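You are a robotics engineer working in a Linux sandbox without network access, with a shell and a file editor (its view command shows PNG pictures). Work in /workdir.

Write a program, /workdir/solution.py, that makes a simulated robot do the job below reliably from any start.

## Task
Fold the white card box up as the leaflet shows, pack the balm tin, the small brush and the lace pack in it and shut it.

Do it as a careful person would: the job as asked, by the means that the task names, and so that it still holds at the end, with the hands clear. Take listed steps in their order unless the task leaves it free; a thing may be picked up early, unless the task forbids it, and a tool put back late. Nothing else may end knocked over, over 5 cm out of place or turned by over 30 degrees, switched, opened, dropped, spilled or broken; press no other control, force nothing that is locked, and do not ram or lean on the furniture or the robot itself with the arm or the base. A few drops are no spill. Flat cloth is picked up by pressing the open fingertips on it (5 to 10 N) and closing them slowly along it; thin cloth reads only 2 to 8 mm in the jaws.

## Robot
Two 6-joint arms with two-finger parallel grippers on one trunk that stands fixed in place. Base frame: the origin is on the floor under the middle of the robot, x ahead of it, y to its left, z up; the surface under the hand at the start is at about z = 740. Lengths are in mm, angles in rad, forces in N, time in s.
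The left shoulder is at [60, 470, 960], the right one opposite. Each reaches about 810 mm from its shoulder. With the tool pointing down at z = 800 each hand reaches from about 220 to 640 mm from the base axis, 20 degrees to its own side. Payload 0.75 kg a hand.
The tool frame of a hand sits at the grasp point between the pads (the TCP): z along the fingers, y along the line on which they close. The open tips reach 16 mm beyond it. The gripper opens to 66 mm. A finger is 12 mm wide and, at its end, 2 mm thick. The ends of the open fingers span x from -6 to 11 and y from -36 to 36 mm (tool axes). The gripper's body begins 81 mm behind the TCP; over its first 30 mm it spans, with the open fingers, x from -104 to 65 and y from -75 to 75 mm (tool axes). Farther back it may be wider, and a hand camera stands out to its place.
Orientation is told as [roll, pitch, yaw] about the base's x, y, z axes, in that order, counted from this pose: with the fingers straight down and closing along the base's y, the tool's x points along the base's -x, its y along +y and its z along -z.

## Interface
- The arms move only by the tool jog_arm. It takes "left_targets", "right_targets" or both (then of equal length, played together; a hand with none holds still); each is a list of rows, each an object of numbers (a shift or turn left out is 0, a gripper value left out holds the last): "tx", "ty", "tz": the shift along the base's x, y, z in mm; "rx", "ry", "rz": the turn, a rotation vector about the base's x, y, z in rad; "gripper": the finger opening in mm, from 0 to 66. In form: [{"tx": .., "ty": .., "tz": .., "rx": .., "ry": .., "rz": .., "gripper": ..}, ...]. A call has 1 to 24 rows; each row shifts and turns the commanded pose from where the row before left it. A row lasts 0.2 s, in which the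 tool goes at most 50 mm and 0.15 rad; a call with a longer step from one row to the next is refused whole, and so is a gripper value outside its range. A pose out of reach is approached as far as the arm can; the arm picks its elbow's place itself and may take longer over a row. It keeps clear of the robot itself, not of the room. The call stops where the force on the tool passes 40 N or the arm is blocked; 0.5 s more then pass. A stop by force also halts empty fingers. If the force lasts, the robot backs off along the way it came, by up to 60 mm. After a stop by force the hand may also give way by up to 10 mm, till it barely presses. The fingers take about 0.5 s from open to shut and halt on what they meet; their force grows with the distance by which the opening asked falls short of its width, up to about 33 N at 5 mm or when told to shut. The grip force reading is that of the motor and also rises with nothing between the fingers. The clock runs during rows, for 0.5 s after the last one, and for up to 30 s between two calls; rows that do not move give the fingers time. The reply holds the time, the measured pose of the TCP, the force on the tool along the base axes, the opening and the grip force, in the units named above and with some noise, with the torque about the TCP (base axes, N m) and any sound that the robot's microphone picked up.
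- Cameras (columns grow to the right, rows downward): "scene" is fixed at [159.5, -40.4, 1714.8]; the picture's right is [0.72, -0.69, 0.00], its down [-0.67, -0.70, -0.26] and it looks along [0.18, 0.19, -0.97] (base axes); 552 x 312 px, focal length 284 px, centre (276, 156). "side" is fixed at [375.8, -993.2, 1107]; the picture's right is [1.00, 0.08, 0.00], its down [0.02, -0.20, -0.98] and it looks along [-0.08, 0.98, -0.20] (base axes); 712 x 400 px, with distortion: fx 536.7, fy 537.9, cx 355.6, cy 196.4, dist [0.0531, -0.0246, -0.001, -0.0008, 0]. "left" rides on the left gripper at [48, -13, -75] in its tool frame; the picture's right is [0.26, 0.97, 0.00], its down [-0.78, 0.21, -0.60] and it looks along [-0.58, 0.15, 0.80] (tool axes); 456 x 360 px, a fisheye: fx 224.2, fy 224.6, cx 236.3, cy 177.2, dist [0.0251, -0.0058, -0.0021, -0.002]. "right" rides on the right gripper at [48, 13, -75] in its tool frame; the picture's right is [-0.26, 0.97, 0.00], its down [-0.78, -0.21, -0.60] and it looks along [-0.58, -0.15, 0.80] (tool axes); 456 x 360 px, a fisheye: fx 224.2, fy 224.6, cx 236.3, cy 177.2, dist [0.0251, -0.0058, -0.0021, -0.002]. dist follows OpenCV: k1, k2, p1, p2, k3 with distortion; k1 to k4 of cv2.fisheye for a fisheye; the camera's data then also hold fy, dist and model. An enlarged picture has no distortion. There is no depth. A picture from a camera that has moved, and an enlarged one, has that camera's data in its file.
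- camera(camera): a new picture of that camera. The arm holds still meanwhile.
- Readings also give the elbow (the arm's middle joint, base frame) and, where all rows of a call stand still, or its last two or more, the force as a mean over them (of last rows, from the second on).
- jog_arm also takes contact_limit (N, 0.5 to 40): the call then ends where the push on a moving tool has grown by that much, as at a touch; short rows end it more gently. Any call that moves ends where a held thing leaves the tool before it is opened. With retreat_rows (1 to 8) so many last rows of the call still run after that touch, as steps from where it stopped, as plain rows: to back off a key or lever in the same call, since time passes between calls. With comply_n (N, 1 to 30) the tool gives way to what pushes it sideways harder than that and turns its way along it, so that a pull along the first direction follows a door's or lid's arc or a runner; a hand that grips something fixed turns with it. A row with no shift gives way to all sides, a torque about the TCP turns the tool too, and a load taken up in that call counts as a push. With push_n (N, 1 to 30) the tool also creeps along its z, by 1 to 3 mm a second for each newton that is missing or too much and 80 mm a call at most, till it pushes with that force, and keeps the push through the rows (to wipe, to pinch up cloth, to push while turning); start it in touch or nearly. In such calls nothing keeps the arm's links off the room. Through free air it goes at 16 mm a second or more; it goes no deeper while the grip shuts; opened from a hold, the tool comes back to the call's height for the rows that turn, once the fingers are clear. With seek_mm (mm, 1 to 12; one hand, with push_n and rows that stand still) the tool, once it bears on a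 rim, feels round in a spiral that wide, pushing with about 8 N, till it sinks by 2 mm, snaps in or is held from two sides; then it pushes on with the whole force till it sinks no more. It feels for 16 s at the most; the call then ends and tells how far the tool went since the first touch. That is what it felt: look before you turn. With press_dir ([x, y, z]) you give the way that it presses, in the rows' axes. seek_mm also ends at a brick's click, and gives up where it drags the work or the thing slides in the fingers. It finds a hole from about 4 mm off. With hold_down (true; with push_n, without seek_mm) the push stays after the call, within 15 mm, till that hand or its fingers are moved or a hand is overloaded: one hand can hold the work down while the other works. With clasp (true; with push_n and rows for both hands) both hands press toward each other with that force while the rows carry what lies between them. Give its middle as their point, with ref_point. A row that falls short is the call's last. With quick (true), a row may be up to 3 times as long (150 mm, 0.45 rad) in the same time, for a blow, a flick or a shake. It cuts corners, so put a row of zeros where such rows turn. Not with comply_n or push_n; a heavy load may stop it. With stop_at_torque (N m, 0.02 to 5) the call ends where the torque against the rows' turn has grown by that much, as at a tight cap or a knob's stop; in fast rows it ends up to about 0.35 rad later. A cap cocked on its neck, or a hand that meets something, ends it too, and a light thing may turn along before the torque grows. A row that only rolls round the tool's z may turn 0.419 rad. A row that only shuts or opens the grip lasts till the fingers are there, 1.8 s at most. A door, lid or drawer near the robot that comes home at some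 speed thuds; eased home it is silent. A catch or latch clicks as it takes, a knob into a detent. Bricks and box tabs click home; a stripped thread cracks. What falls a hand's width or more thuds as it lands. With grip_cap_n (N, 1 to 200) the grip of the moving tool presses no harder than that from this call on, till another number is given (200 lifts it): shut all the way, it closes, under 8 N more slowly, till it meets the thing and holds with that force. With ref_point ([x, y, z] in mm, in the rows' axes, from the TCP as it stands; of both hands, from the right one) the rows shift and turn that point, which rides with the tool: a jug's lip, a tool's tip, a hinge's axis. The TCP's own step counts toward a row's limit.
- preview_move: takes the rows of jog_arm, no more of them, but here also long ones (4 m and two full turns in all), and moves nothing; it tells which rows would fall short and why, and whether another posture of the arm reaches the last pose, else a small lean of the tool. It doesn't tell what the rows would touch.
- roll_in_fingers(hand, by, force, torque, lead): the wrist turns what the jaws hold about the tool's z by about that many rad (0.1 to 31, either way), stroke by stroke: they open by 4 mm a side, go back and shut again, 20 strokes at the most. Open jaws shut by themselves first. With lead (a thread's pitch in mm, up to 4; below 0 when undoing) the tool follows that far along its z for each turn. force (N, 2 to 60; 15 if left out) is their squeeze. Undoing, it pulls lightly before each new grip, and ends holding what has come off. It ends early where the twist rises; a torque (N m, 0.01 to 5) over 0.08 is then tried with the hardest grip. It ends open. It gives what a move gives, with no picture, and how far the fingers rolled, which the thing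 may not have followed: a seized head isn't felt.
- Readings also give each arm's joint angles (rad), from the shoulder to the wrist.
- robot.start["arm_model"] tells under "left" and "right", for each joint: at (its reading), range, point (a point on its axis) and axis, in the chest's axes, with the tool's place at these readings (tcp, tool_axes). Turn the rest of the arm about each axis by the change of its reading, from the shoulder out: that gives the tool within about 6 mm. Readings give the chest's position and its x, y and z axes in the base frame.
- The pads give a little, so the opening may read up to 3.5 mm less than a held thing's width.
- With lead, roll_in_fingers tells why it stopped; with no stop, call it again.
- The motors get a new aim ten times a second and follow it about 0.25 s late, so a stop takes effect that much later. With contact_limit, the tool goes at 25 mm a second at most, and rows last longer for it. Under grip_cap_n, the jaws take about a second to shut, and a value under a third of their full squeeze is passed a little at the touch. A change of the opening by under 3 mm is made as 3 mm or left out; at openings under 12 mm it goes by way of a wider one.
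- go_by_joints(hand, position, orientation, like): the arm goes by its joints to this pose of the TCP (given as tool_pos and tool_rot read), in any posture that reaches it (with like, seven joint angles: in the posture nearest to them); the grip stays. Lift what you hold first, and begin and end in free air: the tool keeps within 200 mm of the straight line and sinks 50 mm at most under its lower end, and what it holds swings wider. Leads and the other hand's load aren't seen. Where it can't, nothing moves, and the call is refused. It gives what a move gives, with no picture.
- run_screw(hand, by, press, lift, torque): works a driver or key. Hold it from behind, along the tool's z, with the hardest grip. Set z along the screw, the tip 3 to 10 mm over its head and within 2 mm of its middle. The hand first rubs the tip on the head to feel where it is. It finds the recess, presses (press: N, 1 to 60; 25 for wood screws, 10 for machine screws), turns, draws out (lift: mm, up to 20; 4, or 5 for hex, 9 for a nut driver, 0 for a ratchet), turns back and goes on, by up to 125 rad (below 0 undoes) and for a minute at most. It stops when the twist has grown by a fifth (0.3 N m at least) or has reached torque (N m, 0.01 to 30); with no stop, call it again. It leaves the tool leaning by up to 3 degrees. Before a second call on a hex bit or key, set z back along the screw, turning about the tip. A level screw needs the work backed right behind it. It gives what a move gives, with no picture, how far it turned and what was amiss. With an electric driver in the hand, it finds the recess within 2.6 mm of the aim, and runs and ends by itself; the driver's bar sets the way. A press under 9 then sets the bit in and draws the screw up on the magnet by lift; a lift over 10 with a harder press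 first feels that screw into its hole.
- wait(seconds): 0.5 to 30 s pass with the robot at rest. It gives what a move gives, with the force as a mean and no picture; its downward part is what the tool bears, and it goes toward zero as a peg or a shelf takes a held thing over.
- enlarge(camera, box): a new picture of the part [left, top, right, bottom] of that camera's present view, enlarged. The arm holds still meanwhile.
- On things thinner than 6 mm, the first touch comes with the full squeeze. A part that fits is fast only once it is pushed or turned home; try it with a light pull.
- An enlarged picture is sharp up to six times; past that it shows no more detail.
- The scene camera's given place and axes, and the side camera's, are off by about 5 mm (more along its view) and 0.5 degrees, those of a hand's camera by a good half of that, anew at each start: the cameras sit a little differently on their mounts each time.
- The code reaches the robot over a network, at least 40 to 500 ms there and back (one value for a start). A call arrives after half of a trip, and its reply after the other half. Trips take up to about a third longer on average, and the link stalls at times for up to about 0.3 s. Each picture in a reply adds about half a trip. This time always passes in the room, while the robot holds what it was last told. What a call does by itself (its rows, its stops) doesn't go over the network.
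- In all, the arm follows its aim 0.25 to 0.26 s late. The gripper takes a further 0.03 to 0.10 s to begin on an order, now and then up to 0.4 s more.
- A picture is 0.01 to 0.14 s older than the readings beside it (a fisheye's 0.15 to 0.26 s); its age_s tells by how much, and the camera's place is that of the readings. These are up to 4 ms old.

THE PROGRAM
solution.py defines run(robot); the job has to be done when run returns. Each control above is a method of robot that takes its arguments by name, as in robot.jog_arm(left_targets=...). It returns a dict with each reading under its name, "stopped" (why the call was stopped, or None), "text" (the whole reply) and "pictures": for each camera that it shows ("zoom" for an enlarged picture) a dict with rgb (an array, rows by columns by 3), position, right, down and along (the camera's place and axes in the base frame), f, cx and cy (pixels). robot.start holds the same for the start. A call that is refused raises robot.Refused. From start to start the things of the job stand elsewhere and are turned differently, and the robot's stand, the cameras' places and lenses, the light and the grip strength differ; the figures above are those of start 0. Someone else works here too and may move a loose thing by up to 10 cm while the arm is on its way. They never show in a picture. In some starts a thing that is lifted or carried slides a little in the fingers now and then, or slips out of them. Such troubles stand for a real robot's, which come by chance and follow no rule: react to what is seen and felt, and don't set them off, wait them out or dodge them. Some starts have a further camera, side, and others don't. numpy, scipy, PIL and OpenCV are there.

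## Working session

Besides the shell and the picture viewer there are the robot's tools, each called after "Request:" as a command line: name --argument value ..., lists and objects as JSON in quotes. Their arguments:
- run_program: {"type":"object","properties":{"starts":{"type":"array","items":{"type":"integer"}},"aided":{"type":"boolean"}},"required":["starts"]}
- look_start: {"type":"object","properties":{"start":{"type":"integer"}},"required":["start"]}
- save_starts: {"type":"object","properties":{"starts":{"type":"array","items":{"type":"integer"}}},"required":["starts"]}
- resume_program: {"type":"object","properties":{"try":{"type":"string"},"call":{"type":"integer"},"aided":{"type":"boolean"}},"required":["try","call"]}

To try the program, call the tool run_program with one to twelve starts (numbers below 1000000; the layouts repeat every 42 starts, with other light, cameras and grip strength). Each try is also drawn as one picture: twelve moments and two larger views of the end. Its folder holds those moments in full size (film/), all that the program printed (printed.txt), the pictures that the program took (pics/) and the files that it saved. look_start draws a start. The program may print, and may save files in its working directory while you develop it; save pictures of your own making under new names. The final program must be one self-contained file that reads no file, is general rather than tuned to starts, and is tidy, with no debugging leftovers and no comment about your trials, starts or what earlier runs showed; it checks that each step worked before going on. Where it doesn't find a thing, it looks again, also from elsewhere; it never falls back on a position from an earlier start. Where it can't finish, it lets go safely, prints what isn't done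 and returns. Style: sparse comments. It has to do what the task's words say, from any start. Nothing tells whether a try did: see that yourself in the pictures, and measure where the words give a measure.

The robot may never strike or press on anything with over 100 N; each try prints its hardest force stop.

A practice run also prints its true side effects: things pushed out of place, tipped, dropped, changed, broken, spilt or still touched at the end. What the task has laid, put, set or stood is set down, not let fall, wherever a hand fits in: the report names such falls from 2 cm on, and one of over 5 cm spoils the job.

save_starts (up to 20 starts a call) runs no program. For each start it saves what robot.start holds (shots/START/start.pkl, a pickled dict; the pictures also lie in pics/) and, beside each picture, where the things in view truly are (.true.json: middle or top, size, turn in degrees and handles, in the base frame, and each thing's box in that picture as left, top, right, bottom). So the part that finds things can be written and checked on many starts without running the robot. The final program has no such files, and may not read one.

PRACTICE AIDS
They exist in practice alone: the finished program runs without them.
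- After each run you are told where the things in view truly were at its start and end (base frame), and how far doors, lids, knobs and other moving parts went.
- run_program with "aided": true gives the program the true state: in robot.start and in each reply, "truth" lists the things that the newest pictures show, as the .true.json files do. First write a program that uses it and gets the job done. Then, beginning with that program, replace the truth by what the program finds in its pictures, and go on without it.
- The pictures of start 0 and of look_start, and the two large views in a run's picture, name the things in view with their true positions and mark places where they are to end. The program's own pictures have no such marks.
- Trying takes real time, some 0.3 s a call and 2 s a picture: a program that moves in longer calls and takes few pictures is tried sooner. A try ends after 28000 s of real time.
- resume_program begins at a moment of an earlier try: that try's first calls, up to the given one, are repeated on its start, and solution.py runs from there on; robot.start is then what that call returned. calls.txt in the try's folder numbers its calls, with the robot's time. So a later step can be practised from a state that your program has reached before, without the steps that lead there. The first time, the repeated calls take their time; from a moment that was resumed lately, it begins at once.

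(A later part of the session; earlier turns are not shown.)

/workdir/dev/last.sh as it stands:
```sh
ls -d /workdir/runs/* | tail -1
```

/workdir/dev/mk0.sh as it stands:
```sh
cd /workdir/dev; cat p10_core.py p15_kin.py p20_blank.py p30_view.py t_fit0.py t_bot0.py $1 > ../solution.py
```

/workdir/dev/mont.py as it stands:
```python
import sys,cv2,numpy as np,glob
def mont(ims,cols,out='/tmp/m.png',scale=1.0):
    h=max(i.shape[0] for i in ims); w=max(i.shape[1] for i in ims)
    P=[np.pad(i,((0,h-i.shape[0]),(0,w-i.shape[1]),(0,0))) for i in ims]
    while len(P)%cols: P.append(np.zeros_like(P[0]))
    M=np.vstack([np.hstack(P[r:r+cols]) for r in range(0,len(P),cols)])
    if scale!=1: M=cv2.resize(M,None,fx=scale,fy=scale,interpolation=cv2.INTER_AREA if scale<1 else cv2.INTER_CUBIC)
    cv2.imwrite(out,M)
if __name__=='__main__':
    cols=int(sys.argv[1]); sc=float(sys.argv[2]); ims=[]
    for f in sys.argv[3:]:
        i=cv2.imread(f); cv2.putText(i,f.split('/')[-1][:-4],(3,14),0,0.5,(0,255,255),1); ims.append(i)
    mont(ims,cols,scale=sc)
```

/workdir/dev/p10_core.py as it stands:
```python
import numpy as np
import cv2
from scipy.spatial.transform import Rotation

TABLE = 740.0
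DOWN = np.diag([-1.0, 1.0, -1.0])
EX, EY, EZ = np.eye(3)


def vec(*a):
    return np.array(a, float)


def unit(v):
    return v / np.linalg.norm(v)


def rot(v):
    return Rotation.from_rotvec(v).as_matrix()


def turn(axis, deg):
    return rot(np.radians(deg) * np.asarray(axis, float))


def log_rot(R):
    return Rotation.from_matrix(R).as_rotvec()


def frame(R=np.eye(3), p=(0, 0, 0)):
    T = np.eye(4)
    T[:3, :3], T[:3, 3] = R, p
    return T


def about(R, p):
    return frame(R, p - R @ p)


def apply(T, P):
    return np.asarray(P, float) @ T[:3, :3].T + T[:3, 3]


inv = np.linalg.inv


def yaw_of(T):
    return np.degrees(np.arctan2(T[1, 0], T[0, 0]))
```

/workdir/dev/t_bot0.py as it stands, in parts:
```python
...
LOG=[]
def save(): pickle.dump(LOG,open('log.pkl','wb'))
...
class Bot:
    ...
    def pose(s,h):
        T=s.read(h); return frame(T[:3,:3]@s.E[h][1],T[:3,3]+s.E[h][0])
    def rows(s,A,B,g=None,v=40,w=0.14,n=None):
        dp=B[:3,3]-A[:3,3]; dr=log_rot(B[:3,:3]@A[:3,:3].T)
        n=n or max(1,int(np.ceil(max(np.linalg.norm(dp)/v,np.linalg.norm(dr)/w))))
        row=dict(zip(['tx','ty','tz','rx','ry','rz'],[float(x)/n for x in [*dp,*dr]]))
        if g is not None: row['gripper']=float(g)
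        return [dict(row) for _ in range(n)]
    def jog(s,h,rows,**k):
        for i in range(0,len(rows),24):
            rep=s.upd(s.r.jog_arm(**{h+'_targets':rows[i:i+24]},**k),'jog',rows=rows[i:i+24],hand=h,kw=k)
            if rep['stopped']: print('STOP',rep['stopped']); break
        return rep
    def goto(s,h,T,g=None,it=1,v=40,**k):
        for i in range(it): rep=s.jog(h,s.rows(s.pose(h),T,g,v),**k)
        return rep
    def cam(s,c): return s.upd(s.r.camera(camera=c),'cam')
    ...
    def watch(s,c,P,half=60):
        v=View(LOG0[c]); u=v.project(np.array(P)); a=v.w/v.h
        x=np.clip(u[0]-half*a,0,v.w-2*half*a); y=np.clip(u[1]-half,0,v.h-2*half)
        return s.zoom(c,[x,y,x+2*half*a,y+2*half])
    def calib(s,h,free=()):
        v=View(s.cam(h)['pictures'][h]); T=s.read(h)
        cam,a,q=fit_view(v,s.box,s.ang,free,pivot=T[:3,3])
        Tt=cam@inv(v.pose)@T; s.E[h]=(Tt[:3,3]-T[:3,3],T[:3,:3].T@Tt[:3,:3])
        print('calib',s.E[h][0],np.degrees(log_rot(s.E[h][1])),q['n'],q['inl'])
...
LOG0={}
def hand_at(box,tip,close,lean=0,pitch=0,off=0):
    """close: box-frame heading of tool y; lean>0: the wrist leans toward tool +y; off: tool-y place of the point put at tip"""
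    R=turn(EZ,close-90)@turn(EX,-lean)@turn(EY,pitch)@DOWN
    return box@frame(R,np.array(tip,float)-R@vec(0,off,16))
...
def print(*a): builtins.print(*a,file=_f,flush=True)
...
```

Request:
run_program --starts '[9]' --aided true

```text
start 9: the program ran to its end; ended at 27 s after 22 calls; force stops 0; side effects: none; picture: runs/009_start9/film.png
truly, at the start (base frame, mm): white card box middle [471.0, 230.0, 741.0], turned 15.0 degrees; balm tin middle [405.0, -40.0, 750.0], turned 173.0 degrees; white card box inside top [471.0, 232.0, 743.0], turned 15.0 degrees; small brush middle [304.0, 63.0, 750.0], turned -100.0 degrees; lace pack middle [547.0, -58.0, 749.0], turned -156.0 degrees; white card box back wall middle [447.0, 323.0, 741.0], turned to -0.0 degrees (shut 90.0, open 0.0); white card box left back ear middle [335.0, 293.0, 741.0], turned to 0.0 degrees (shut 90.0, open 0.0); white card box left side middle [359.0, 200.0, 741.0], turned to 0.0 degrees (shut 90.0, open 0.0); white card box lid middle [423.0, 411.0, 741.0], turned to -0.0 degrees (shut 90.0, open 0.0); white card box left lid wing middle [321.0, 387.0, 741.0], turned to 0.0 degrees (shut 90.0, open 0.0); white card box right back ear middle [559.0, 352.0, 741.0], turned to 0.0 degrees (shut 90.0, open 0.0); white card box front wall middle [496.0, 137.0, 741.0], turned to -0.0 degrees (shut 90.0, open 0.0); white card box left front ear middle [384.0, 106.0, 741.0], turned to -0.0 degrees (shut 90.0, open 0.0); white card box right side middle [584.0, 260.0, 741.0], turned to 0.0 degrees (shut 90.0, open 0.0); white card box right lid wing middle [525.0, 441.0, 741.0], turned to 0.0 degrees (shut 90.0, open 0.0); white card box wall top middle [503.0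, 110.0, 741.0], turned to -0.0 degrees (shut 90.0, open 0.0)
truly, at the end (base frame, mm): white card box middle [483.0, 234.0, 741.0], turned 15.0 degrees; balm tin middle [405.0, -40.0, 750.0], turned 173.0 degrees; white card box inside top [483.0, 236.0, 743.0], turned 15.0 degrees; small brush middle [304.0, 63.0, 750.0], turned -100.0 degrees; lace pack middle [547.0, -58.0, 749.0], turned -156.0 degrees; white card box left side middle [371.0, 204.0, 743.0], turned to 3.6 degrees (shut 90.0, open 0.0); white card box left back ear middle [346.0, 296.0, 743.0], turned to 0.1 degrees (shut 90.0, open 0.0); white card box left front ear middle [397.0, 110.0, 743.0], turned to 0.0 degrees (shut 90.0, open 0.0); white card box back wall middle [458.0, 327.0, 742.0], turned to 0.0 degrees (shut 90.0, open 0.0); white card box front wall middle [509.0, 142.0, 742.0], turned to 0.1 degrees (shut 90.0, open 0.0); white card box wall top middle [516.0, 115.0, 742.0], turned to -0.0 degrees (shut 90.0, open 0.0); white card box left lid wing middle [331.0, 390.0, 742.0], turned to 0.0 degrees (shut 90.0, open 0.0); white card box inner wall middle [523.0, 88.0, 742.0], turned to -0.0 degrees (shut 90.0, open 0.0); white card box lid middle [434.0, 415.0, 742.0], turned to -0.0 degrees (shut 90.0, open 0.0); white card box right side middle [595.0, 265.0, 742.0], turned to 0.0 degrees (shut 90.0, open 0.0); white card box right back ear middle [570.0, 357.0, 742.0], turned to 0.0 degrees (shut 90.0, open 0.0)
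truly, parts that move: white card box back wall turns from 90 (shut) to 0 (open) degrees: -0 at the start, -0 to 0.1 on the way, 0 at the end; white card box left back ear turns from 90 (shut) to 0 (open) degrees: 0 at the start, 0 to 0.1 on the way, 0.1 at the end; white card box left side turns from 90 (shut) to 0 (open) degrees: 0 at the start, 0 to 9.8 on the way, 3.6 at the end; white card box lid turns from 90 (shut) to 0 (open) degrees: -0 at the start, -0.1 to -0 on the way, -0 at the end; white card box left lid wing turns from 90 (shut) to 0 (open) degrees: 0 at the start, 0 to 0 on the way, 0 at the end; white card box right back ear turns from 90 (shut) to 0 (open) degrees: 0 at the start, 0 to 0 on the way, 0 at the end; white card box front wall turns from 90 (shut) to 0 (open) degrees: -0 at the start, -0 to 0.2 on the way, 0.1 at the end; white card box left front ear turns from 90 (shut) to 0 (open) degrees: -0 at the start, -0 to -0 on the way, 0 at the end
```

```bash
cd /workdir; R=$(sh dev/last.sh); cut -c1-220 $R/out.txt; python3 dev/mont.py 3 0.65 $(ls $R/pics/*_zoom.png | tail -n 9)
```

```text
calib [-0.1 -1.9 -4.2] [-0.6  1.3  4.2] 194 190
#6 above out [-146.9    0.7   -0.5] in [-81.    0.7   2.2] w 66.0 0.1 F [ 1.  -3.2  1.9] ([471.0, 230.0, 741.0], 15.0, 0) {}
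#8 press out [-146.4    0.1   -4.8] in [-80.5  -0.   -2.1] w 66.0 0.0 F [-1.7  1.8 21.2] ([471.0, 230.0, 741.0], 15.0, 0) {}
0]
right_mean force: [0.16, 0.13, -0.14]
right_wrist_torque: [-0.01, 0.08, -0.04]
right_width: 66.0
right_grasp_force: 0.0
right_joint angles: [-0.508, 0.099, 0.0, 1.868, 0.003, 1.204, -0.506]
right_elbow: [138.0, -513.1, 1252.8]
left joints allow a turn about the tool's z of: [2.443, -3.491]
chest position: [-0.1, -0.2, 960.1]
chest axes: [[1.0, 0.0, 0.0004], [0.0, 1.0, 0.0], [-0.0004, 0.0, 1.0]]
#10 grip out [-140.8    0.6   -4.7] in [-80.6   0.5  -2.1] w 60.2 8.9 F [-2.8  4.2 18.9] ([470.0, 229.0, 741.0], 15.0, 0) {}
#12 tilt out [-141.6    0.4   -1.5] in [-85.9   0.2  -1.9] w 55.7 9.0 F [-3.8  6.3 10. ] ([471.0, 230.0, 741.0], 15.0, 0) {'sideL': 3.8}
#14 tilt out [-139.9    0.1    4. ] in [-87.6  -0.2  -1.5] w 52.6 8.6 F [-6.8  5.3 12.5] ([471.0, 230.0, 741.0], 15.0, 0) {'sideL': 9.8}
#16 tilt out [-124.4   -3.    10.5] in [-91.9  -2.3  -0.5] w 34.3 0.1 F [-0.2  0.9  5.2] ([467.0, 230.0, 741.0], 14.0, 0) {'sideL': 4.1}
#20 open out [-160.     2.3   20.8] in [-98.2   1.5  -0.6] w 65.5 0.1 F [ 1.7 -4.1  0.9] ([484.0, 234.0, 741.0], 16.0, 0) {'sideL': 2.8}
#22 up out [-159.3    3.3  100.7] in [-97.4   4.1  78.2] w 65.8 0.1 F [-0.4 -0.4 -4.9] ([483.0, 234.0, 741.0], 15.0, 0) {'sideL': 3.6}
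```

View /tmp/m.png

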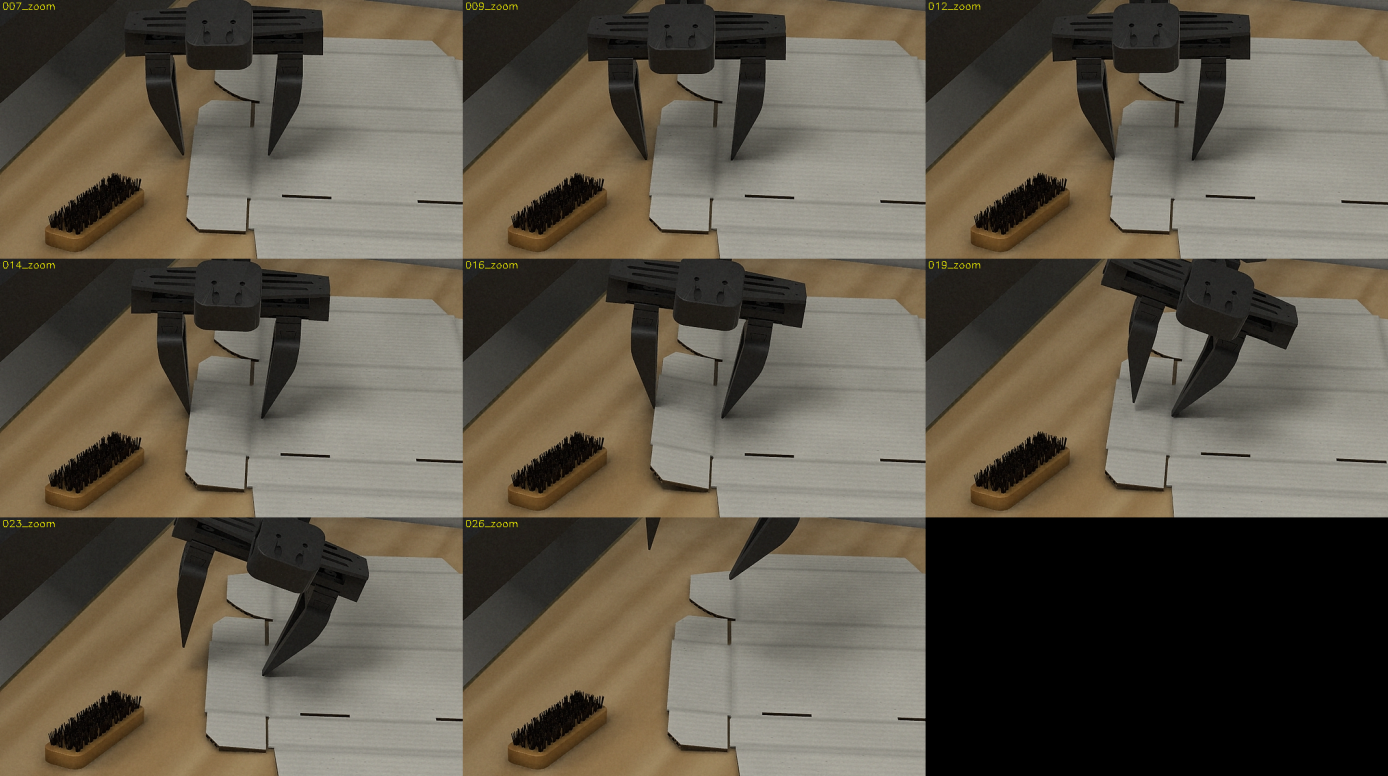

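```bash
cd /workdir/dev; cat > e6.py <<'E'
def run(robot):
    b=Bot(robot); LOG0.update(robot.start['pictures']); h='left'; B=b.box.copy()
    def W(t,c='side'):
        b.watch(c,apply(B,[-94,0,30]),48); T=inv(b.box)@b.pose(h); w=b.last[h+'_width']
        print(f"#{len(LOG)-1}",t,'out',apply(T,[0,-w/2,16]),'in',apply(T,[0,w/2,16]),'w',w,b.last[h+'_grasp_force'],'F',B[:3,:3].T@b.last[h+'_ft_force'],b.tb,{k:v for k,v in b.ang.items() if abs(v)>1.5})
    P=dict(push_n=12,press_dir=[0,0,-1])
    def path(pts,**k):
        """pts: (lean,w) about the inner tip"""
        T=b.pose(h); w=b.last[h+'_width']; tip=apply(inv(B)@T,[0,w/2,16]); rows=[]
        for lean,w2,g in pts:
            N=hand_at(B,tip,0,lean,off=w2/2); rows+=b.rows(T,N,g,n=1); T=N
        return b.jog(h,rows,**k)
    b.goto(h,hand_at(B,[-114,0,60],0,-2.2),66,it=2); b.calib(h); b.E[h][0][2]+=3.6
    b.goto(h,hand_at(B,[-112.5,0,4],0,-2.0),66,it=2)
    b.jog(h,[{}]*3,**P); W('press')
    b.jog(h,[{'gripper':0},{},{}],grip_cap_n=7); W('grip')
    w=b.last[h+'_width']
    path([(l,w,None) for l in np.linspace(-1,12,8)],**P); W('tilt')
    path([(l,w,None) for l in np.linspace(14,22,4)],**P); W('tilt')
    w=b.last[h+'_width']
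    path([(22,w+4,w+4),(22,66,66),(15,66,66),(8,66,66),(4,66,66),(0,66,66)],grip_cap_n=200,**P); W('back')
    b.jog(h,[{'gripper':0},{},{}],grip_cap_n=6); W('grip'); w=b.last[h+'_width']
    path([(l,w,None) for l in np.linspace(3,20,6)],**P); W('tilt'); w=b.last[h+'_width']
    path([(l,w,None) for l in np.linspace(23,35,5)],**P); W('tilt'); w=b.last[h+'_width']
    path([(35-5*k,w-5*k,w-5*k-3) for k in range(1,4)],grip_cap_n=10,**P); W('close'); w=b.last[h+'_width']
    path([(20-4*k,max(w-6*k,12),max(w-6*k,12)) for k in range(1,6)],**P); W('close'); b.cam(h)
    path([(0,w,w) for w in (20,30,40,50,60,66)],grip_cap_n=200,**P); W('open')
    b.jog(h,[{'tz':30}]*3); W('up'); b.jog(h,[{}]*24); W('wait')
    save()
E
sh mk0.sh e6.py
```

```text
(no output)
```

Request:
run_program --starts '[9]' --aided true

```text
start 9: the program crashed; ended at 33 s after 22 calls; force stops 0; side effects: kit box is still touched; picture: runs/010_start9/film.png
truly, at the start (base frame, mm): white card box middle [471.0, 230.0, 741.0], turned 15.0 degrees; balm tin middle [405.0, -40.0, 750.0], turned 173.0 degrees; white card box inside top [471.0, 232.0, 743.0], turned 15.0 degrees; small brush middle [304.0, 63.0, 750.0], turned -100.0 degrees; lace pack middle [547.0, -58.0, 749.0], turned -156.0 degrees; white card box back wall middle [447.0, 323.0, 741.0], turned to -0.0 degrees (shut 90.0, open 0.0); white card box left back ear middle [335.0, 293.0, 741.0], turned to 0.0 degrees (shut 90.0, open 0.0); white card box left side middle [359.0, 200.0, 741.0], turned to 0.0 degrees (shut 90.0, open 0.0); white card box lid middle [423.0, 411.0, 741.0], turned to -0.0 degrees (shut 90.0, open 0.0); white card box left lid wing middle [321.0, 387.0, 741.0], turned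 to 0.0 degrees (shut 90.0, open 0.0); white card box right back ear middle [559.0, 352.0, 741.0], turned to 0.0 degrees (shut 90.0, open 0.0); white card box front wall middle [496.0, 137.0, 741.0], turned to -0.0 degrees (shut 90.0, open 0.0); white card box left front ear middle [384.0, 106.0, 741.0], turned to -0.0 degrees (shut 90.0, open 0.0); white card box right side middle [584.0, 260.0, 741.0], turned to 0.0 degrees (shut 90.0, open 0.0); white card box right lid wing middle [525.0, 441.0, 741.0], turned to 0.0 degrees (shut 90.0, open 0.0); white card box wall top middle [503.0, 110.0, 741.0], turned to -0.0 degrees (shut 90.0, open 0.0)
truly, at the end (base frame, mm): white card box middle [428.0, 219.0, 741.0], turned 12.0 degrees; balm tin middle [405.0, -40.0, 750.0], turned 173.0 degrees; white card box inside top [428.0, 221.0, 743.0], turned 12.0 degrees; small brush middle [296.0, 61.0, 750.0], turned -90.0 degrees; lace pack middle [547.0, -58.0, 749.0], turned -156.0 degrees; white card box left side middle [315.0, 194.0, 742.0], turned to 0.3 degrees (shut 90.0, open 0.0); white card box left back ear middle [295.0, 288.0, 742.0], turned to 0.8 degrees (shut 90.0, open 0.0); white card box left front ear middle [336.0, 99.0, 742.0], turned to 0.5 degrees (shut 90.0, open 0.0); white card box back wall middle [408.0, 313.0, 741.0], turned to 0.0 degrees (shut 90.0, open 0.0); white card box front wall middle [449.0, 125.0, 742.0], turned to 0.1 degrees (shut 90.0, open 0.0); white card box wall top middle [455.0, 98.0, 742.0], turned to -0.0 degrees (shut 90.0, open 0.0); white card box inner wall middle [461.0, 71.0, 742.0], turned to -0.0 degrees (shut 90.0, open 0.0); white card box left lid wing middle [285.0, 383.0, 742.0], turned to 0.2 degrees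 (shut 90.0, open 0.0); white card box right side middle [542.0, 244.0, 742.0], turned to 0.2 degrees (shut 90.0, open 0.0); white card box lid middle [389.0, 402.0, 742.0], turned to -0.0 degrees (shut 90.0, open 0.0); white card box right back ear middle [521.0, 337.0, 742.0], turned to 0.2 degrees (shut 90.0, open 0.0)
truly, parts that move: white card box back wall turns from 90 (shut) to 0 (open) degrees: -0 at the start, -0 to 0.2 on the way, 0 at the end; white card box left back ear turns from 90 (shut) to 0 (open) degrees: 0 at the start, 0 to 0.9 on the way, 0.8 at the end; white card box left side turns from 90 (shut) to 0 (open) degrees: 0 at the start, 0 to 0.6 on the way, 0.3 at the end; white card box lid turns from 90 (shut) to 0 (open) degrees: -0 at the start, -0.2 to -0 on the way, -0 at the end; white card box left lid wing turns from 90 (shut) to 0 (open) degrees: 0 at the start, 0 to 0.2 on the way, 0.2 at the end; white card box right back ear turns from 90 (shut) to 0 (open) degrees: 0 at the start, 0 to 0.2 on the way, 0.2 at the end; white card box front wall turns from 90 (shut) to 0 (open) degrees: -0 at the start, -0 to 0.4 on the way, 0.1 at the end; white card box left front ear turns from 90 (shut) to 0 (open) degrees: -0 at the start, -0 to 0.6 on the way, 0.5 at the end
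Traceback (most recent call last):
  File "solution.py", line 415, in run
    path([(35-5*k,w-5*k,w-5*k-3) for k in range(1,4)],grip_cap_n=10,**P); W('close'); w=b.last[h+'_width']
    ~~~~^^^^^^^^^^^^^^^^^^^^^^^^^^^^^^^^^^^^^^^^^^^^^^^^^^^^^^^^^^^^^^^^
  File "solution.py", line 402, in path
    return b.jog(h,rows,**k)
           ~~~~~^^^^^^^^^^^^
  File "solution.py", line 352, in jog
    rep=s.upd(s.r.jog_arm(**{h+'_targets':rows[i:i+24]},**k),'jog',rows=rows[i:i+24],hand=h,kw=k)
              ~~~~~~~~~~~^^^^^^^^^^^^^^^^^^^^^^^^^^^^^^^^^^^
Refused: -8.0 is not a number from 0 to 66
```

```bash
cd /workdir; R=$(sh dev/last.sh); cut -c1-220 $R/out.txt; python3 dev/mont.py 4 0.55 $(ls $R/pics/*_zoom.png | tail -n 12)
```

```text
calib [-0.1 -1.9 -4.2] [-0.6  1.3  4.2] 194 190
#7 press out [-144.1   -1.9   -1.1] in [-78.9  -0.2   1.4] w 65.3 0.0 F [-4.9  5.9 25.5] ([472.0, 230.0, 741.0], 15.0, 0) {}
#9 grip out [-142.7   -1.    -1. ] in [-79.    0.6   1.5] w 63.8 5.0 F [-4.9  4.2 26.2] ([472.0, 229.0, 741.0], 15.0, 0) {}
#11 tilt out [-125.8   -2.    12.6] in [-77.2  -2.    2.6] w 49.6 0.9 F [1.5 1.4 6.9] ([466.0, 228.0, 741.0], 14.0, 0) {}
#13 tilt out [-97.1  -2.1  10.9] in [-77.   -1.5   2.9] w 21.7 0.2 F [-0.2  2.5  9.8] ([449.0, 226.0, 741.0], 14.0, 0) {}
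#15 back out [-147.1   -4.1    2. ] in [-81.4  -1.1   1.5] w 65.8 1.1 F [ 4.5 -3.7 11.8] ([455.0, 223.0, 741.0], 13.0, 0) {}
#17 grip out [-141.5   -3.1    2.1] in [-84.7  -1.3   2. ] w 56.8 6.2 F [ 3.3 -1.1 10.3] ([454.0, 223.0, 741.0], 13.0, 0) {}
#19 tilt out [-117.4   -3.6   14.9] in [-83.7  -2.4   2.9] w 35.8 0.0 F [ 0.8  1.9 10.8] ([444.0, 222.0, 741.0], 13.0, 0) {}
#21 tilt out [-89.4  -1.7   3.1] in [-89.4  -1.7   3.1] w 0.0 4.2 F [-2.5  5.   6. ] ([428.0, 219.0, 741.0], 12.0, 0) {}
```

View /tmp/m.png

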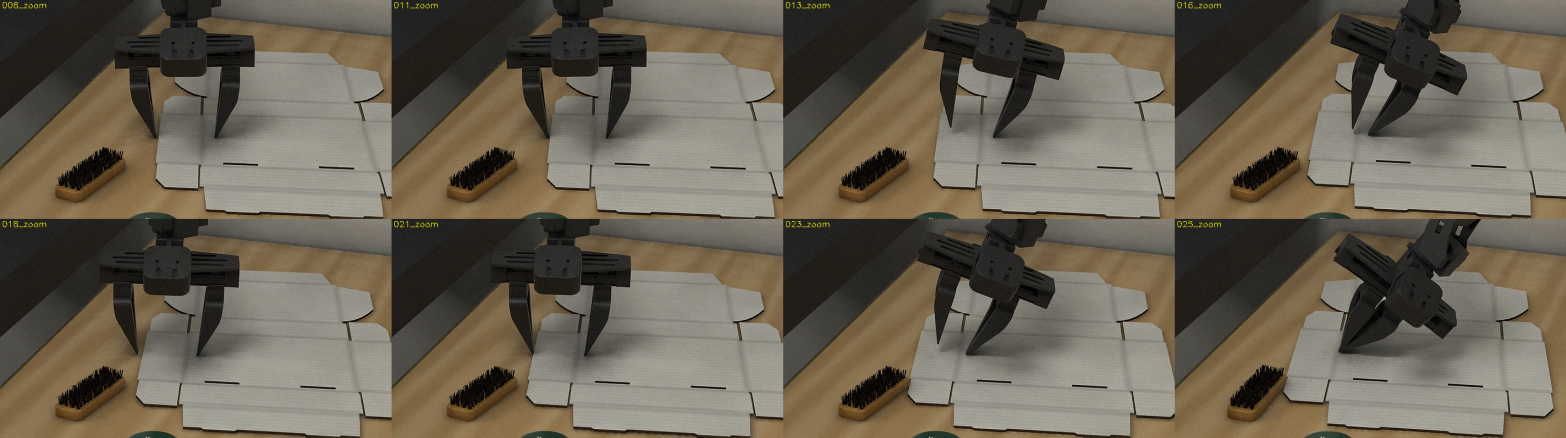

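```bash
cd /workdir/dev; cat > e7.py <<'E'
def run(robot):
    b=Bot(robot); LOG0.update(pickle.load(open('/workdir/shots/9/start.pkl','rb'))['pictures']); h='left'
    b.cam('side'); B=b.box.copy(); b.E[h]=(vec(-0.1,-1.9,-0.6),rot(np.radians([-0.6,1.3,4.2])))
    def W(t,c='side'):
        b.watch(c,apply(B,[-64,0,30]),56); T=inv(b.box)@b.pose(h); w=b.last[h+'_width']
        print(f"#{len(LOG)-1}",t,'out',apply(T,[0,-w/2,16]),'in',apply(T,[0,w/2,16]),'w',w,b.last[h+'_grasp_force'],'F',B[:3,:3].T@b.last[h+'_ft_force'],b.tb,{k:v for k,v in b.ang.items() if abs(v)>1.5})
    P=dict(push_n=12,press_dir=[0,0,-1])
    def path(pts,**k):
        T=b.pose(h); w=b.last[h+'_width']; tip=apply(inv(B)@T,[0,w/2,16]); rows=[]
        for lean,w2,g in pts:
            N=hand_at(B,tip,0,lean,off=w2/2); rows+=b.rows(T,N,g,n=1); T=N
        return b.jog(h,rows,**k)
    b.goto(h,hand_at(B,[-112,0,30],0,-1),66,it=2); b.calib(h); b.E[h][0][2]+=3.6
    b.goto(h,hand_at(B,[-112.5,0,4],0,-1.0),66,it=2)
    b.jog(h,[{}]*3,**P); W('press')
    b.jog(h,[{'gripper':0},{},{}],grip_cap_n=8); W('grip')
    w=b.last[h+'_width']
    path([(l,w,None) for l in np.linspace(0,12,8)],**P); W('tilt'); w=b.last[h+'_width']
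    path([(l,w,None) for l in np.linspace(14,30,6)],**P); W('tilt'); w=b.last[h+'_width']
    if w<35: return save()
    path([(30-5*k,w-5*k,w-5*k-3) for k in range(1,4)],grip_cap_n=10,**P); W('close'); w=b.last[h+'_width']
    path([(15-3*k,max(w-6*k,12),max(w-6*k,12)) for k in range(1,6)],**P); W('close'); b.cam(h)
    path([(0,w,w) for w in (20,30,40,50,60,66)],grip_cap_n=200,**P); W('open')
    b.jog(h,[{'tz':30}]*3); W('up'); b.jog(h,[{}]*24); W('wait')
    save()
E
sh mk0.sh e7.py
```

```text
(no output)
```

Request:
resume_program --try "009_start9" --call 22 --aided true

```text
start 9: the program ran to its end; ended at 60 s after 25 calls; force stops 0; side effects: none; picture: runs/011_start9/film.png
truly, at the start (base frame, mm): white card box middle [471.0, 230.0, 741.0], turned 15.0 degrees; balm tin middle [405.0, -40.0, 750.0], turned 173.0 degrees; white card box inside top [471.0, 232.0, 743.0], turned 15.0 degrees; small brush middle [304.0, 63.0, 750.0], turned -100.0 degrees; lace pack middle [547.0, -58.0, 749.0], turned -156.0 degrees; white card box back wall middle [447.0, 323.0, 741.0], turned to -0.0 degrees (shut 90.0, open 0.0); white card box left back ear middle [335.0, 293.0, 741.0], turned to 0.0 degrees (shut 90.0, open 0.0); white card box left side middle [359.0, 200.0, 741.0], turned to 0.0 degrees (shut 90.0, open 0.0); white card box lid middle [423.0, 411.0, 741.0], turned to -0.0 degrees (shut 90.0, open 0.0); white card box left lid wing middle [321.0, 387.0, 741.0], turned to 0.0 degrees (shut 90.0, open 0.0); white card box right back ear middle [559.0, 352.0, 741.0], turned to 0.0 degrees (shut 90.0, open 0.0); white card box front wall middle [496.0, 137.0, 741.0], turned to -0.0 degrees (shut 90.0, open 0.0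); white card box left front ear middle [384.0, 106.0, 741.0], turned to -0.0 degrees (shut 90.0, open 0.0); white card box right side middle [584.0, 260.0, 741.0], turned to 0.0 degrees (shut 90.0, open 0.0); white card box right lid wing middle [525.0, 441.0, 741.0], turned to 0.0 degrees (shut 90.0, open 0.0); white card box wall top middle [503.0, 110.0, 741.0], turned to -0.0 degrees (shut 90.0, open 0.0)
truly, at the end (base frame, mm): white card box middle [513.0, 237.0, 741.0], turned 13.0 degrees; balm tin middle [405.0, -40.0, 750.0], turned 173.0 degrees; white card box inside top [513.0, 238.0, 743.0], turned 13.0 degrees; small brush middle [304.0, 63.0, 750.0], turned -100.0 degrees; lace pack middle [547.0, -58.0, 749.0], turned -156.0 degrees; white card box left side middle [401.0, 210.0, 746.0], turned to 10.8 degrees (shut 90.0, open 0.0); white card box left back ear middle [379.0, 304.0, 746.0], turned to 0.1 degrees (shut 90.0, open 0.0); white card box left front ear middle [423.0, 115.0, 746.0], turned to -0.0 degrees (shut 90.0, open 0.0); white card box back wall middle [492.0, 330.0, 742.0], turned to 0.0 degrees (shut 90.0, open 0.0); white card box front wall middle [535.0, 143.0, 742.0], turned to 0.2 degrees (shut 90.0, open 0.0); white card box left lid wing middle [367.0, 398.0, 742.0], turned to 0.1 degrees (shut 90.0, open 0.0); white card box wall top middle [542.0, 116.0, 742.0], turned to -0.0 degrees (shut 90.0, open 0.0); white card box inner wall middle [548.0, 89.0, 742.0], turned to -0.0 degrees (shut 90.0, open 0.0); white card box lid middle [471.0, 419.0, 742.0], turned to -0.0 degrees (shut 90.0, open 0.0); white card box right side middle [627.0, 263.0, 742.0], turned to 0.1 degrees (shut 90.0, open 0.0); white card box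 right back ear middle [605.0, 356.0, 742.0], turned to 0.1 degrees (shut 90.0, open 0.0)
truly, parts that move: white card box back wall turns from 90 (shut) to 0 (open) degrees: -0 at the start, -0 to 0.2 on the way, 0 at the end; white card box left back ear turns from 90 (shut) to 0 (open) degrees: 0 at the start, 0 to 0.1 on the way, 0.1 at the end; white card box left side turns from 90 (shut) to 0 (open) degrees: 0 at the start, 0 to 35.8 on the way, 10.8 at the end; white card box lid turns from 90 (shut) to 0 (open) degrees: -0 at the start, -0.2 to -0 on the way, -0 at the end; white card box left lid wing turns from 90 (shut) to 0 (open) degrees: 0 at the start, 0 to 0.1 on the way, 0.1 at the end; white card box right back ear turns from 90 (shut) to 0 (open) degrees: 0 at the start, 0 to 0.1 on the way, 0.1 at the end; white card box front wall turns from 90 (shut) to 0 (open) degrees: -0 at the start, -0 to 0.3 on the way, 0.2 at the end; white card box left front ear turns from 90 (shut) to 0 (open) degrees: -0 at the start, -0 to -0 on the way, -0 at the end
```

```bash
cd /workdir; R=$(sh dev/last.sh); cut -c1-220 $R/out.txt; python3 dev/mont.py 3 0.6 $(ls $R/pics/*_zoom.png | tail -n 9)
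```

```text
calib [ 0.1 -1.5 -4. ] [-0.3  1.1  4.8] 202 198
#8 press out [-145.5    0.3    0.1] in [-80.6   1.6   1.5] w 64.9 0.1 F [-6.4  9.5 22.9] ([483.0, 234.0, 741.0], 15.0, 0) {'sideL': 3.6}
#10 grip out [-140.9   -0.2   -0.1] in [-81.1   1.1   1.5] w 59.8 8.9 F [-4.9  7.4 21.7] ([484.0, 234.0, 741.0], 15.0, 0) {'sideL': 3.5}
#12 tilt out [-138.1    0.6   13.9] in [-81.3   0.5   2.3] w 58.0 7.8 F [-4.9  4.4 13. ] ([484.0, 233.0, 741.0], 15.0, 0) {'sideL': 19.9}
#14 tilt out [-132.4   -1.    28. ] in [-91.5  -1.8   3.5] w 47.6 3.2 F [ 1.   0.9 10.3] ([487.0, 235.0, 741.0], 15.0, 0) {'sideL': 34.8}
#16 close out [-138.     1.    15.4] in [-94.1   0.3   2.8] w 45.6 8.8 F [-1.8  0.5 17. ] ([490.0, 234.0, 741.0], 16.0, 0) {'sideL': 19.4}
#18 close out [-140.6    2.8    1.3] in [-95.8   2.3   1.9] w 44.8 9.2 F [-1.7 -3.6  9.9] ([506.0, 232.0, 742.0], 15.0, 0) {'sideL': 3.1}
#21 open out [-161.5    1.6    0.4] in [-95.5   2.2   2. ] w 66.0 1.3 F [ 6.3 -7.9  8.4] ([519.0, 233.0, 742.0], 14.0, 0) {'sideL': 5.3}
#23 up out [-168.5    4.4   73.6] in [-102.7    6.7   73. ] w 65.8 0.0 F [ 0.2 -0.1 -4.8] ([513.0, 237.0, 741.0], 13.0, 0) {'sideL': 10.8}
#25 wait out [-167.8    3.5   75.2] in [-102.1    5.8   74.8] w 65.8 0.1 F [ 1.4 -0.7 -3.9] ([513.0, 237.0, 741.0], 13.0, 0) {'sideL': 10.8}
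```

View /tmp/m.png

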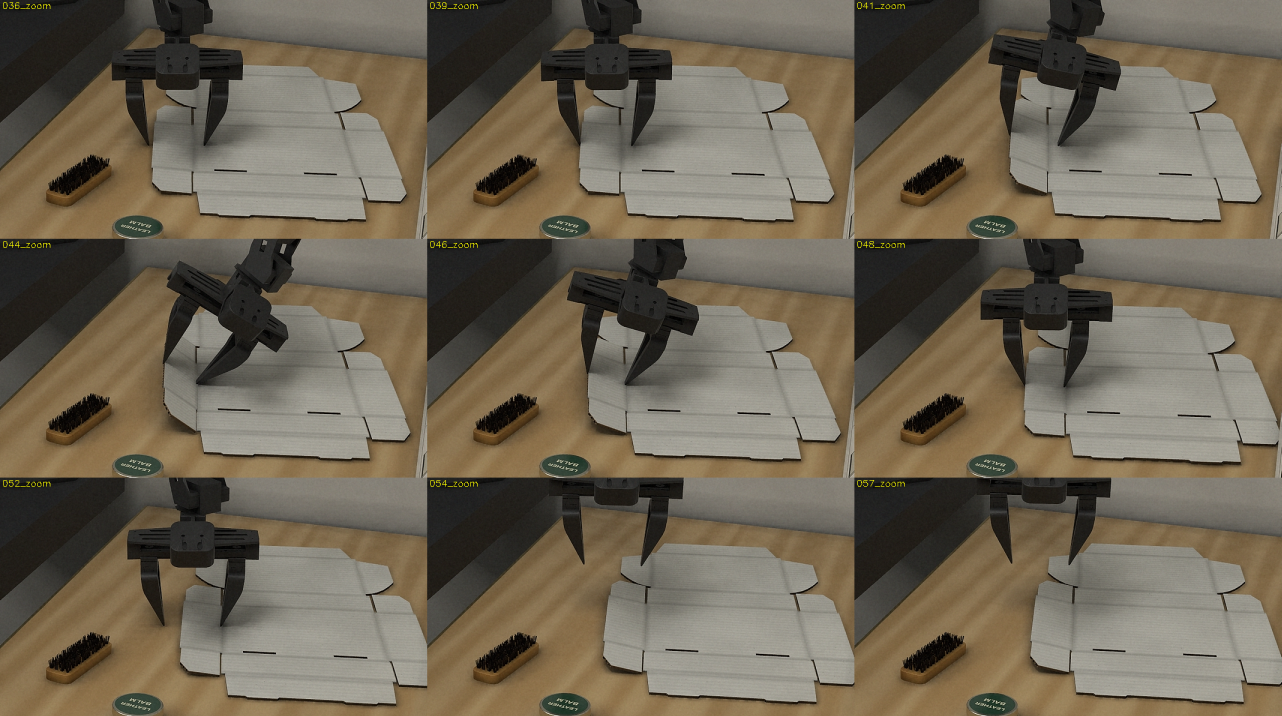

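```bash
cd /workdir/dev; cat > e8.py <<'E'
def run(robot):
    b=Bot(robot); LOG0.update(pickle.load(open('/workdir/shots/9/start.pkl','rb'))['pictures']); h='left'
    b.cam('side'); B=b.box.copy(); b.E[h]=(vec(-0.1,-1.9,-0.6),rot(np.radians([-0.6,1.3,4.2])))
    def W(t,c='side'):
        b.watch(c,apply(B,[-34,0,30]),64); T=inv(b.box)@b.pose(h); w=b.last[h+'_width']
        print(f"#{len(LOG)-1}",t,'out',apply(T,[0,-w/2,16]),'w',w,b.last[h+'_grasp_force'],'F',B[:3,:3].T@b.last[h+'_ft_force'],b.tb,{k:v for k,v in b.ang.items() if abs(v)>1.5})
    def path(Ts,gs=None,**k):
        T=b.pose(h); rows=[]
        for i,N in enumerate(Ts): rows+=b.rows(T,N,None if gs is None else gs[i]); T=N
        return b.jog(h,rows,**k)
    at=lambda rho,phi: [-91.5-rho*np.cos(np.radians(phi)),0,rho*np.sin(np.radians(phi))]
    held=lambda phi,rho=28: hand_at(B,at(rho,phi),0,phi-90)
    b.goto(h,hand_at(B,[-150,0,30],0,-52,off=-14),28,it=2); b.calib(h); b.E[h][0][2]+=2.5
    b.goto(h,hand_at(B,[-150,0,2],0,-52,off=-14),28,it=3); W('low')
    path([hand_at(B,p,0,-52,off=-14) for p in ([-140,0,2],[-132,0,2],[-127,0,4],[-122,0,8],[-117,0,12],[-113,0,15])]); W('under')
    B=b.box.copy()
    path([held(38)],[0]); W('grip')
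    for rng in ([44,52,60],[68,76,84,90]):
        path([held(p) for p in rng]); W('rot')
    b.jog(h,[{'gripper':66}]); W('open'); b.jog(h,[{}]*24); W('wait'); B=b.box.copy()
    b.jog(h,[{'gripper':0}]); W('close')
    for rng in ([98,106,114],[122,130,135]):
        path([held(p) for p in rng]); W('rot')
    b.jog(h,[{'gripper':66}]); W('open'); b.jog(h,[{'tz':30}]*3); W('up')
    b.jog(h,[{}]*24); W('wait')
    save()
E
sh mk0.sh e8.py
```

```text
(no output)
```

Request:
resume_program --try "011_start9" --call 47 --aided true

```text
start 9: the program ran to its end; ended at 98 s after 32 calls; force stops 1, the hardest at 40 N; side effects: none; picture: runs/012_start9/film.png
truly, at the start (base frame, mm): white card box middle [471.0, 230.0, 741.0], turned 15.0 degrees; balm tin middle [405.0, -40.0, 750.0], turned 173.0 degrees; white card box inside top [471.0, 232.0, 743.0], turned 15.0 degrees; small brush middle [304.0, 63.0, 750.0], turned -100.0 degrees; lace pack middle [547.0, -58.0, 749.0], turned -156.0 degrees; white card box back wall middle [447.0, 323.0, 741.0], turned to -0.0 degrees (shut 90.0, open 0.0); white card box left back ear middle [335.0, 293.0, 741.0], turned to 0.0 degrees (shut 90.0, open 0.0); white card box left side middle [359.0, 200.0, 741.0], turned to 0.0 degrees (shut 90.0, open 0.0); white card box lid middle [423.0, 411.0, 741.0], turned to -0.0 degrees (shut 90.0, open 0.0); white card box left lid wing middle [321.0, 387.0, 741.0], turned to 0.0 degrees (shut 90.0, open 0.0); white card box right back ear middle [559.0, 352.0, 741.0], turned to 0.0 degrees (shut 90.0, open 0.0); white card box front wall middle [496.0, 137.0, 741.0], turned to -0.0 degrees (shut 90.0, open 0.0); white card box left front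 ear middle [384.0, 106.0, 741.0], turned to -0.0 degrees (shut 90.0, open 0.0); white card box right side middle [584.0, 260.0, 741.0], turned to 0.0 degrees (shut 90.0, open 0.0); white card box right lid wing middle [525.0, 441.0, 741.0], turned to 0.0 degrees (shut 90.0, open 0.0); white card box wall top middle [503.0, 110.0, 741.0], turned to -0.0 degrees (shut 90.0, open 0.0)
truly, at the end (base frame, mm): white card box middle [530.0, 261.0, 741.0], turned 15.0 degrees; balm tin middle [405.0, -40.0, 750.0], turned 173.0 degrees; white card box inside top [530.0, 263.0, 743.0], turned 15.0 degrees; small brush middle [304.0, 63.0, 750.0], turned -100.0 degrees; lace pack middle [547.0, -58.0, 749.0], turned -156.0 degrees; white card box left side middle [431.0, 235.0, 764.0], turned to 63.9 degrees (shut 90.0, open 0.0); white card box left front ear middle [455.0, 141.0, 764.0], turned to -0.0 degrees (shut 90.0, open 0.0); white card box left back ear middle [407.0, 328.0, 763.0], turned to 0.1 degrees (shut 90.0, open 0.0); white card box front wall middle [554.0, 168.0, 742.0], turned to 0.1 degrees (shut 90.0, open 0.0); white card box back wall middle [506.0, 354.0, 742.0], turned to 0.0 degrees (shut 90.0, open 0.0); white card box wall top middle [561.0, 141.0, 742.0], turned to -0.0 degrees (shut 90.0, open 0.0); white card box inner wall middle [568.0, 114.0, 742.0], turned to -0.0 degrees (shut 90.0, open 0.0); white card box right side middle [642.0, 290.0, 742.0], turned to 0.8 degrees (shut 90.0, open 0.0); white card box left lid wing middle [380.0, 419.0, 742.0], turned to 0.1 degrees (shut 90.0, open 0.0); white card box lid middle [483.0, 442.0, 742.0], turned to -0.0 degrees (shut 90.0, open 0.0); white card box right front ear middle [667.0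, 196.0, 742.0], turned to 0.2 degrees (shut 90.0, open 0.0)
truly, parts that move: white card box back wall turns from 90 (shut) to 0 (open) degrees: -0 at the start, -0.7 to 1.1 on the way, 0 at the end; white card box left back ear turns from 90 (shut) to 0 (open) degrees: 0 at the start, 0 to 0.1 on the way, 0.1 at the end; white card box left side turns from 90 (shut) to 0 (open) degrees: 0 at the start, 0 to 125.8 on the way, 63.9 at the end; white card box lid turns from 90 (shut) to 0 (open) degrees: -0 at the start, -0.2 to 0.2 on the way, -0 at the end; white card box left lid wing turns from 90 (shut) to 0 (open) degrees: 0 at the start, 0 to 0.1 on the way, 0.1 at the end; white card box right back ear turns from 90 (shut) to 0 (open) degrees: 0 at the start, 0 to 1.1 on the way, 0.9 at the end; white card box front wall turns from 90 (shut) to 0 (open) degrees: -0 at the start, -0 to 0.5 on the way, 0.1 at the end; white card box left front ear turns from 90 (shut) to 0 (open) degrees: -0 at the start, -0 to -0 on the way, -0 at the end
```

```bash
cd /workdir; R=$(sh dev/last.sh); cut -c1-220 $R/out.txt; python3 dev/mont.py 4 0.55 $(ls $R/pics/*_zoom.png | tail -n 13 | head -12)
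```

```text
calib [ 3.6 -9.2  0.2] [-1.2 -1.3  4.2] 206 202
#8 low out [-150.8   -2.1    0.8] w 27.7 0.1 F [-1.8 -0.2  1.2] ([513.0, 237.0, 741.0], 13.0, 0) {'sideL': 10.8}
#10 under out [-125.7    1.7    6.6] w 27.8 0.3 F [-1.1  1.3 -5.1] ([522.0, 241.0, 744.0], 13.0, 1) {'sideL': 15.3}
#12 grip out [-114.6   -2.1   19.3] w 1.8 33.1 F [-0.7 -2.1 -4.4] ([526.0, 238.0, 744.0], 11.0, 1) {'sideL': 36.1}
#14 rot out [-108.3   -6.    24.8] w 1.9 32.9 F [-0.1 -0.2 -1.3] ([522.0, 243.0, 741.0], 12.0, 0) {'sideL': 57.9}
#16 rot out [-92.1 -11.6  34.6] w 1.9 33.2 F [-4.8  4.9  1.8] ([519.0, 253.0, 743.0], 14.0, 1) {'sideL': 88.3}
#18 open out [-128.2  -10.6   33.1] w 66.0 0.1 F [-4.3  3.1  1. ] ([522.0, 254.0, 742.0], 14.0, 0) {'sideL': 43.4}
#20 wait out [-127.7  -11.1   33.4] w 66.0 0.0 F [-1.9  2.5  1.8] ([522.0, 254.0, 742.0], 14.0, 0) {'sideL': 43.4}
#22 close out [-120.5  -12.9   34.1] w 8.0 33.0 F [-0.1  0.   8.4] ([544.0, 255.0, 741.0], 12.0, 0) {'sideL': 53.3}
#24 rot out [-102.1  -14.2   44.2] w 6.8 33.4 F [-2.2 -0.7 19.1] ([544.0, 255.0, 741.0], 12.0, 0) {'sideL': 80.0}
STOP stopped in row 4 (left hand): the force on the tool passed its limit at 40 N (the readings are from after the stop); the commanded pose is now the measured one
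#26 rot out [-65.7 -15.   38.6] w 2.0 32.8 F [10.5 -7.2 -3.9] ([518.0, 257.0, 742.0], 13.0, 0) {'sideL': 125.8}
#28 open out [-106.3  -12.4   56.8] w 66.0 0.1 F [ 9.2 -7.9 -5.3] ([530.0, 261.0, 741.0], 15.0, 0) {'sideL': 63.9}
#30 up out [-106.8  -12.9  142.8] w 66.0 0.0 F [ 1.3 -0.5 -3.3] ([530.0, 261.0, 741.0], 15.0, 0) {'sideL': 63.9}
#32 wait out [-106.6  -13.4  145. ] w 66.0 0.1 F [ 2.1 -1.4 -2.1] ([530.0, 261.0, 741.0], 15.0, 0) {'sideL': 63.9}
```

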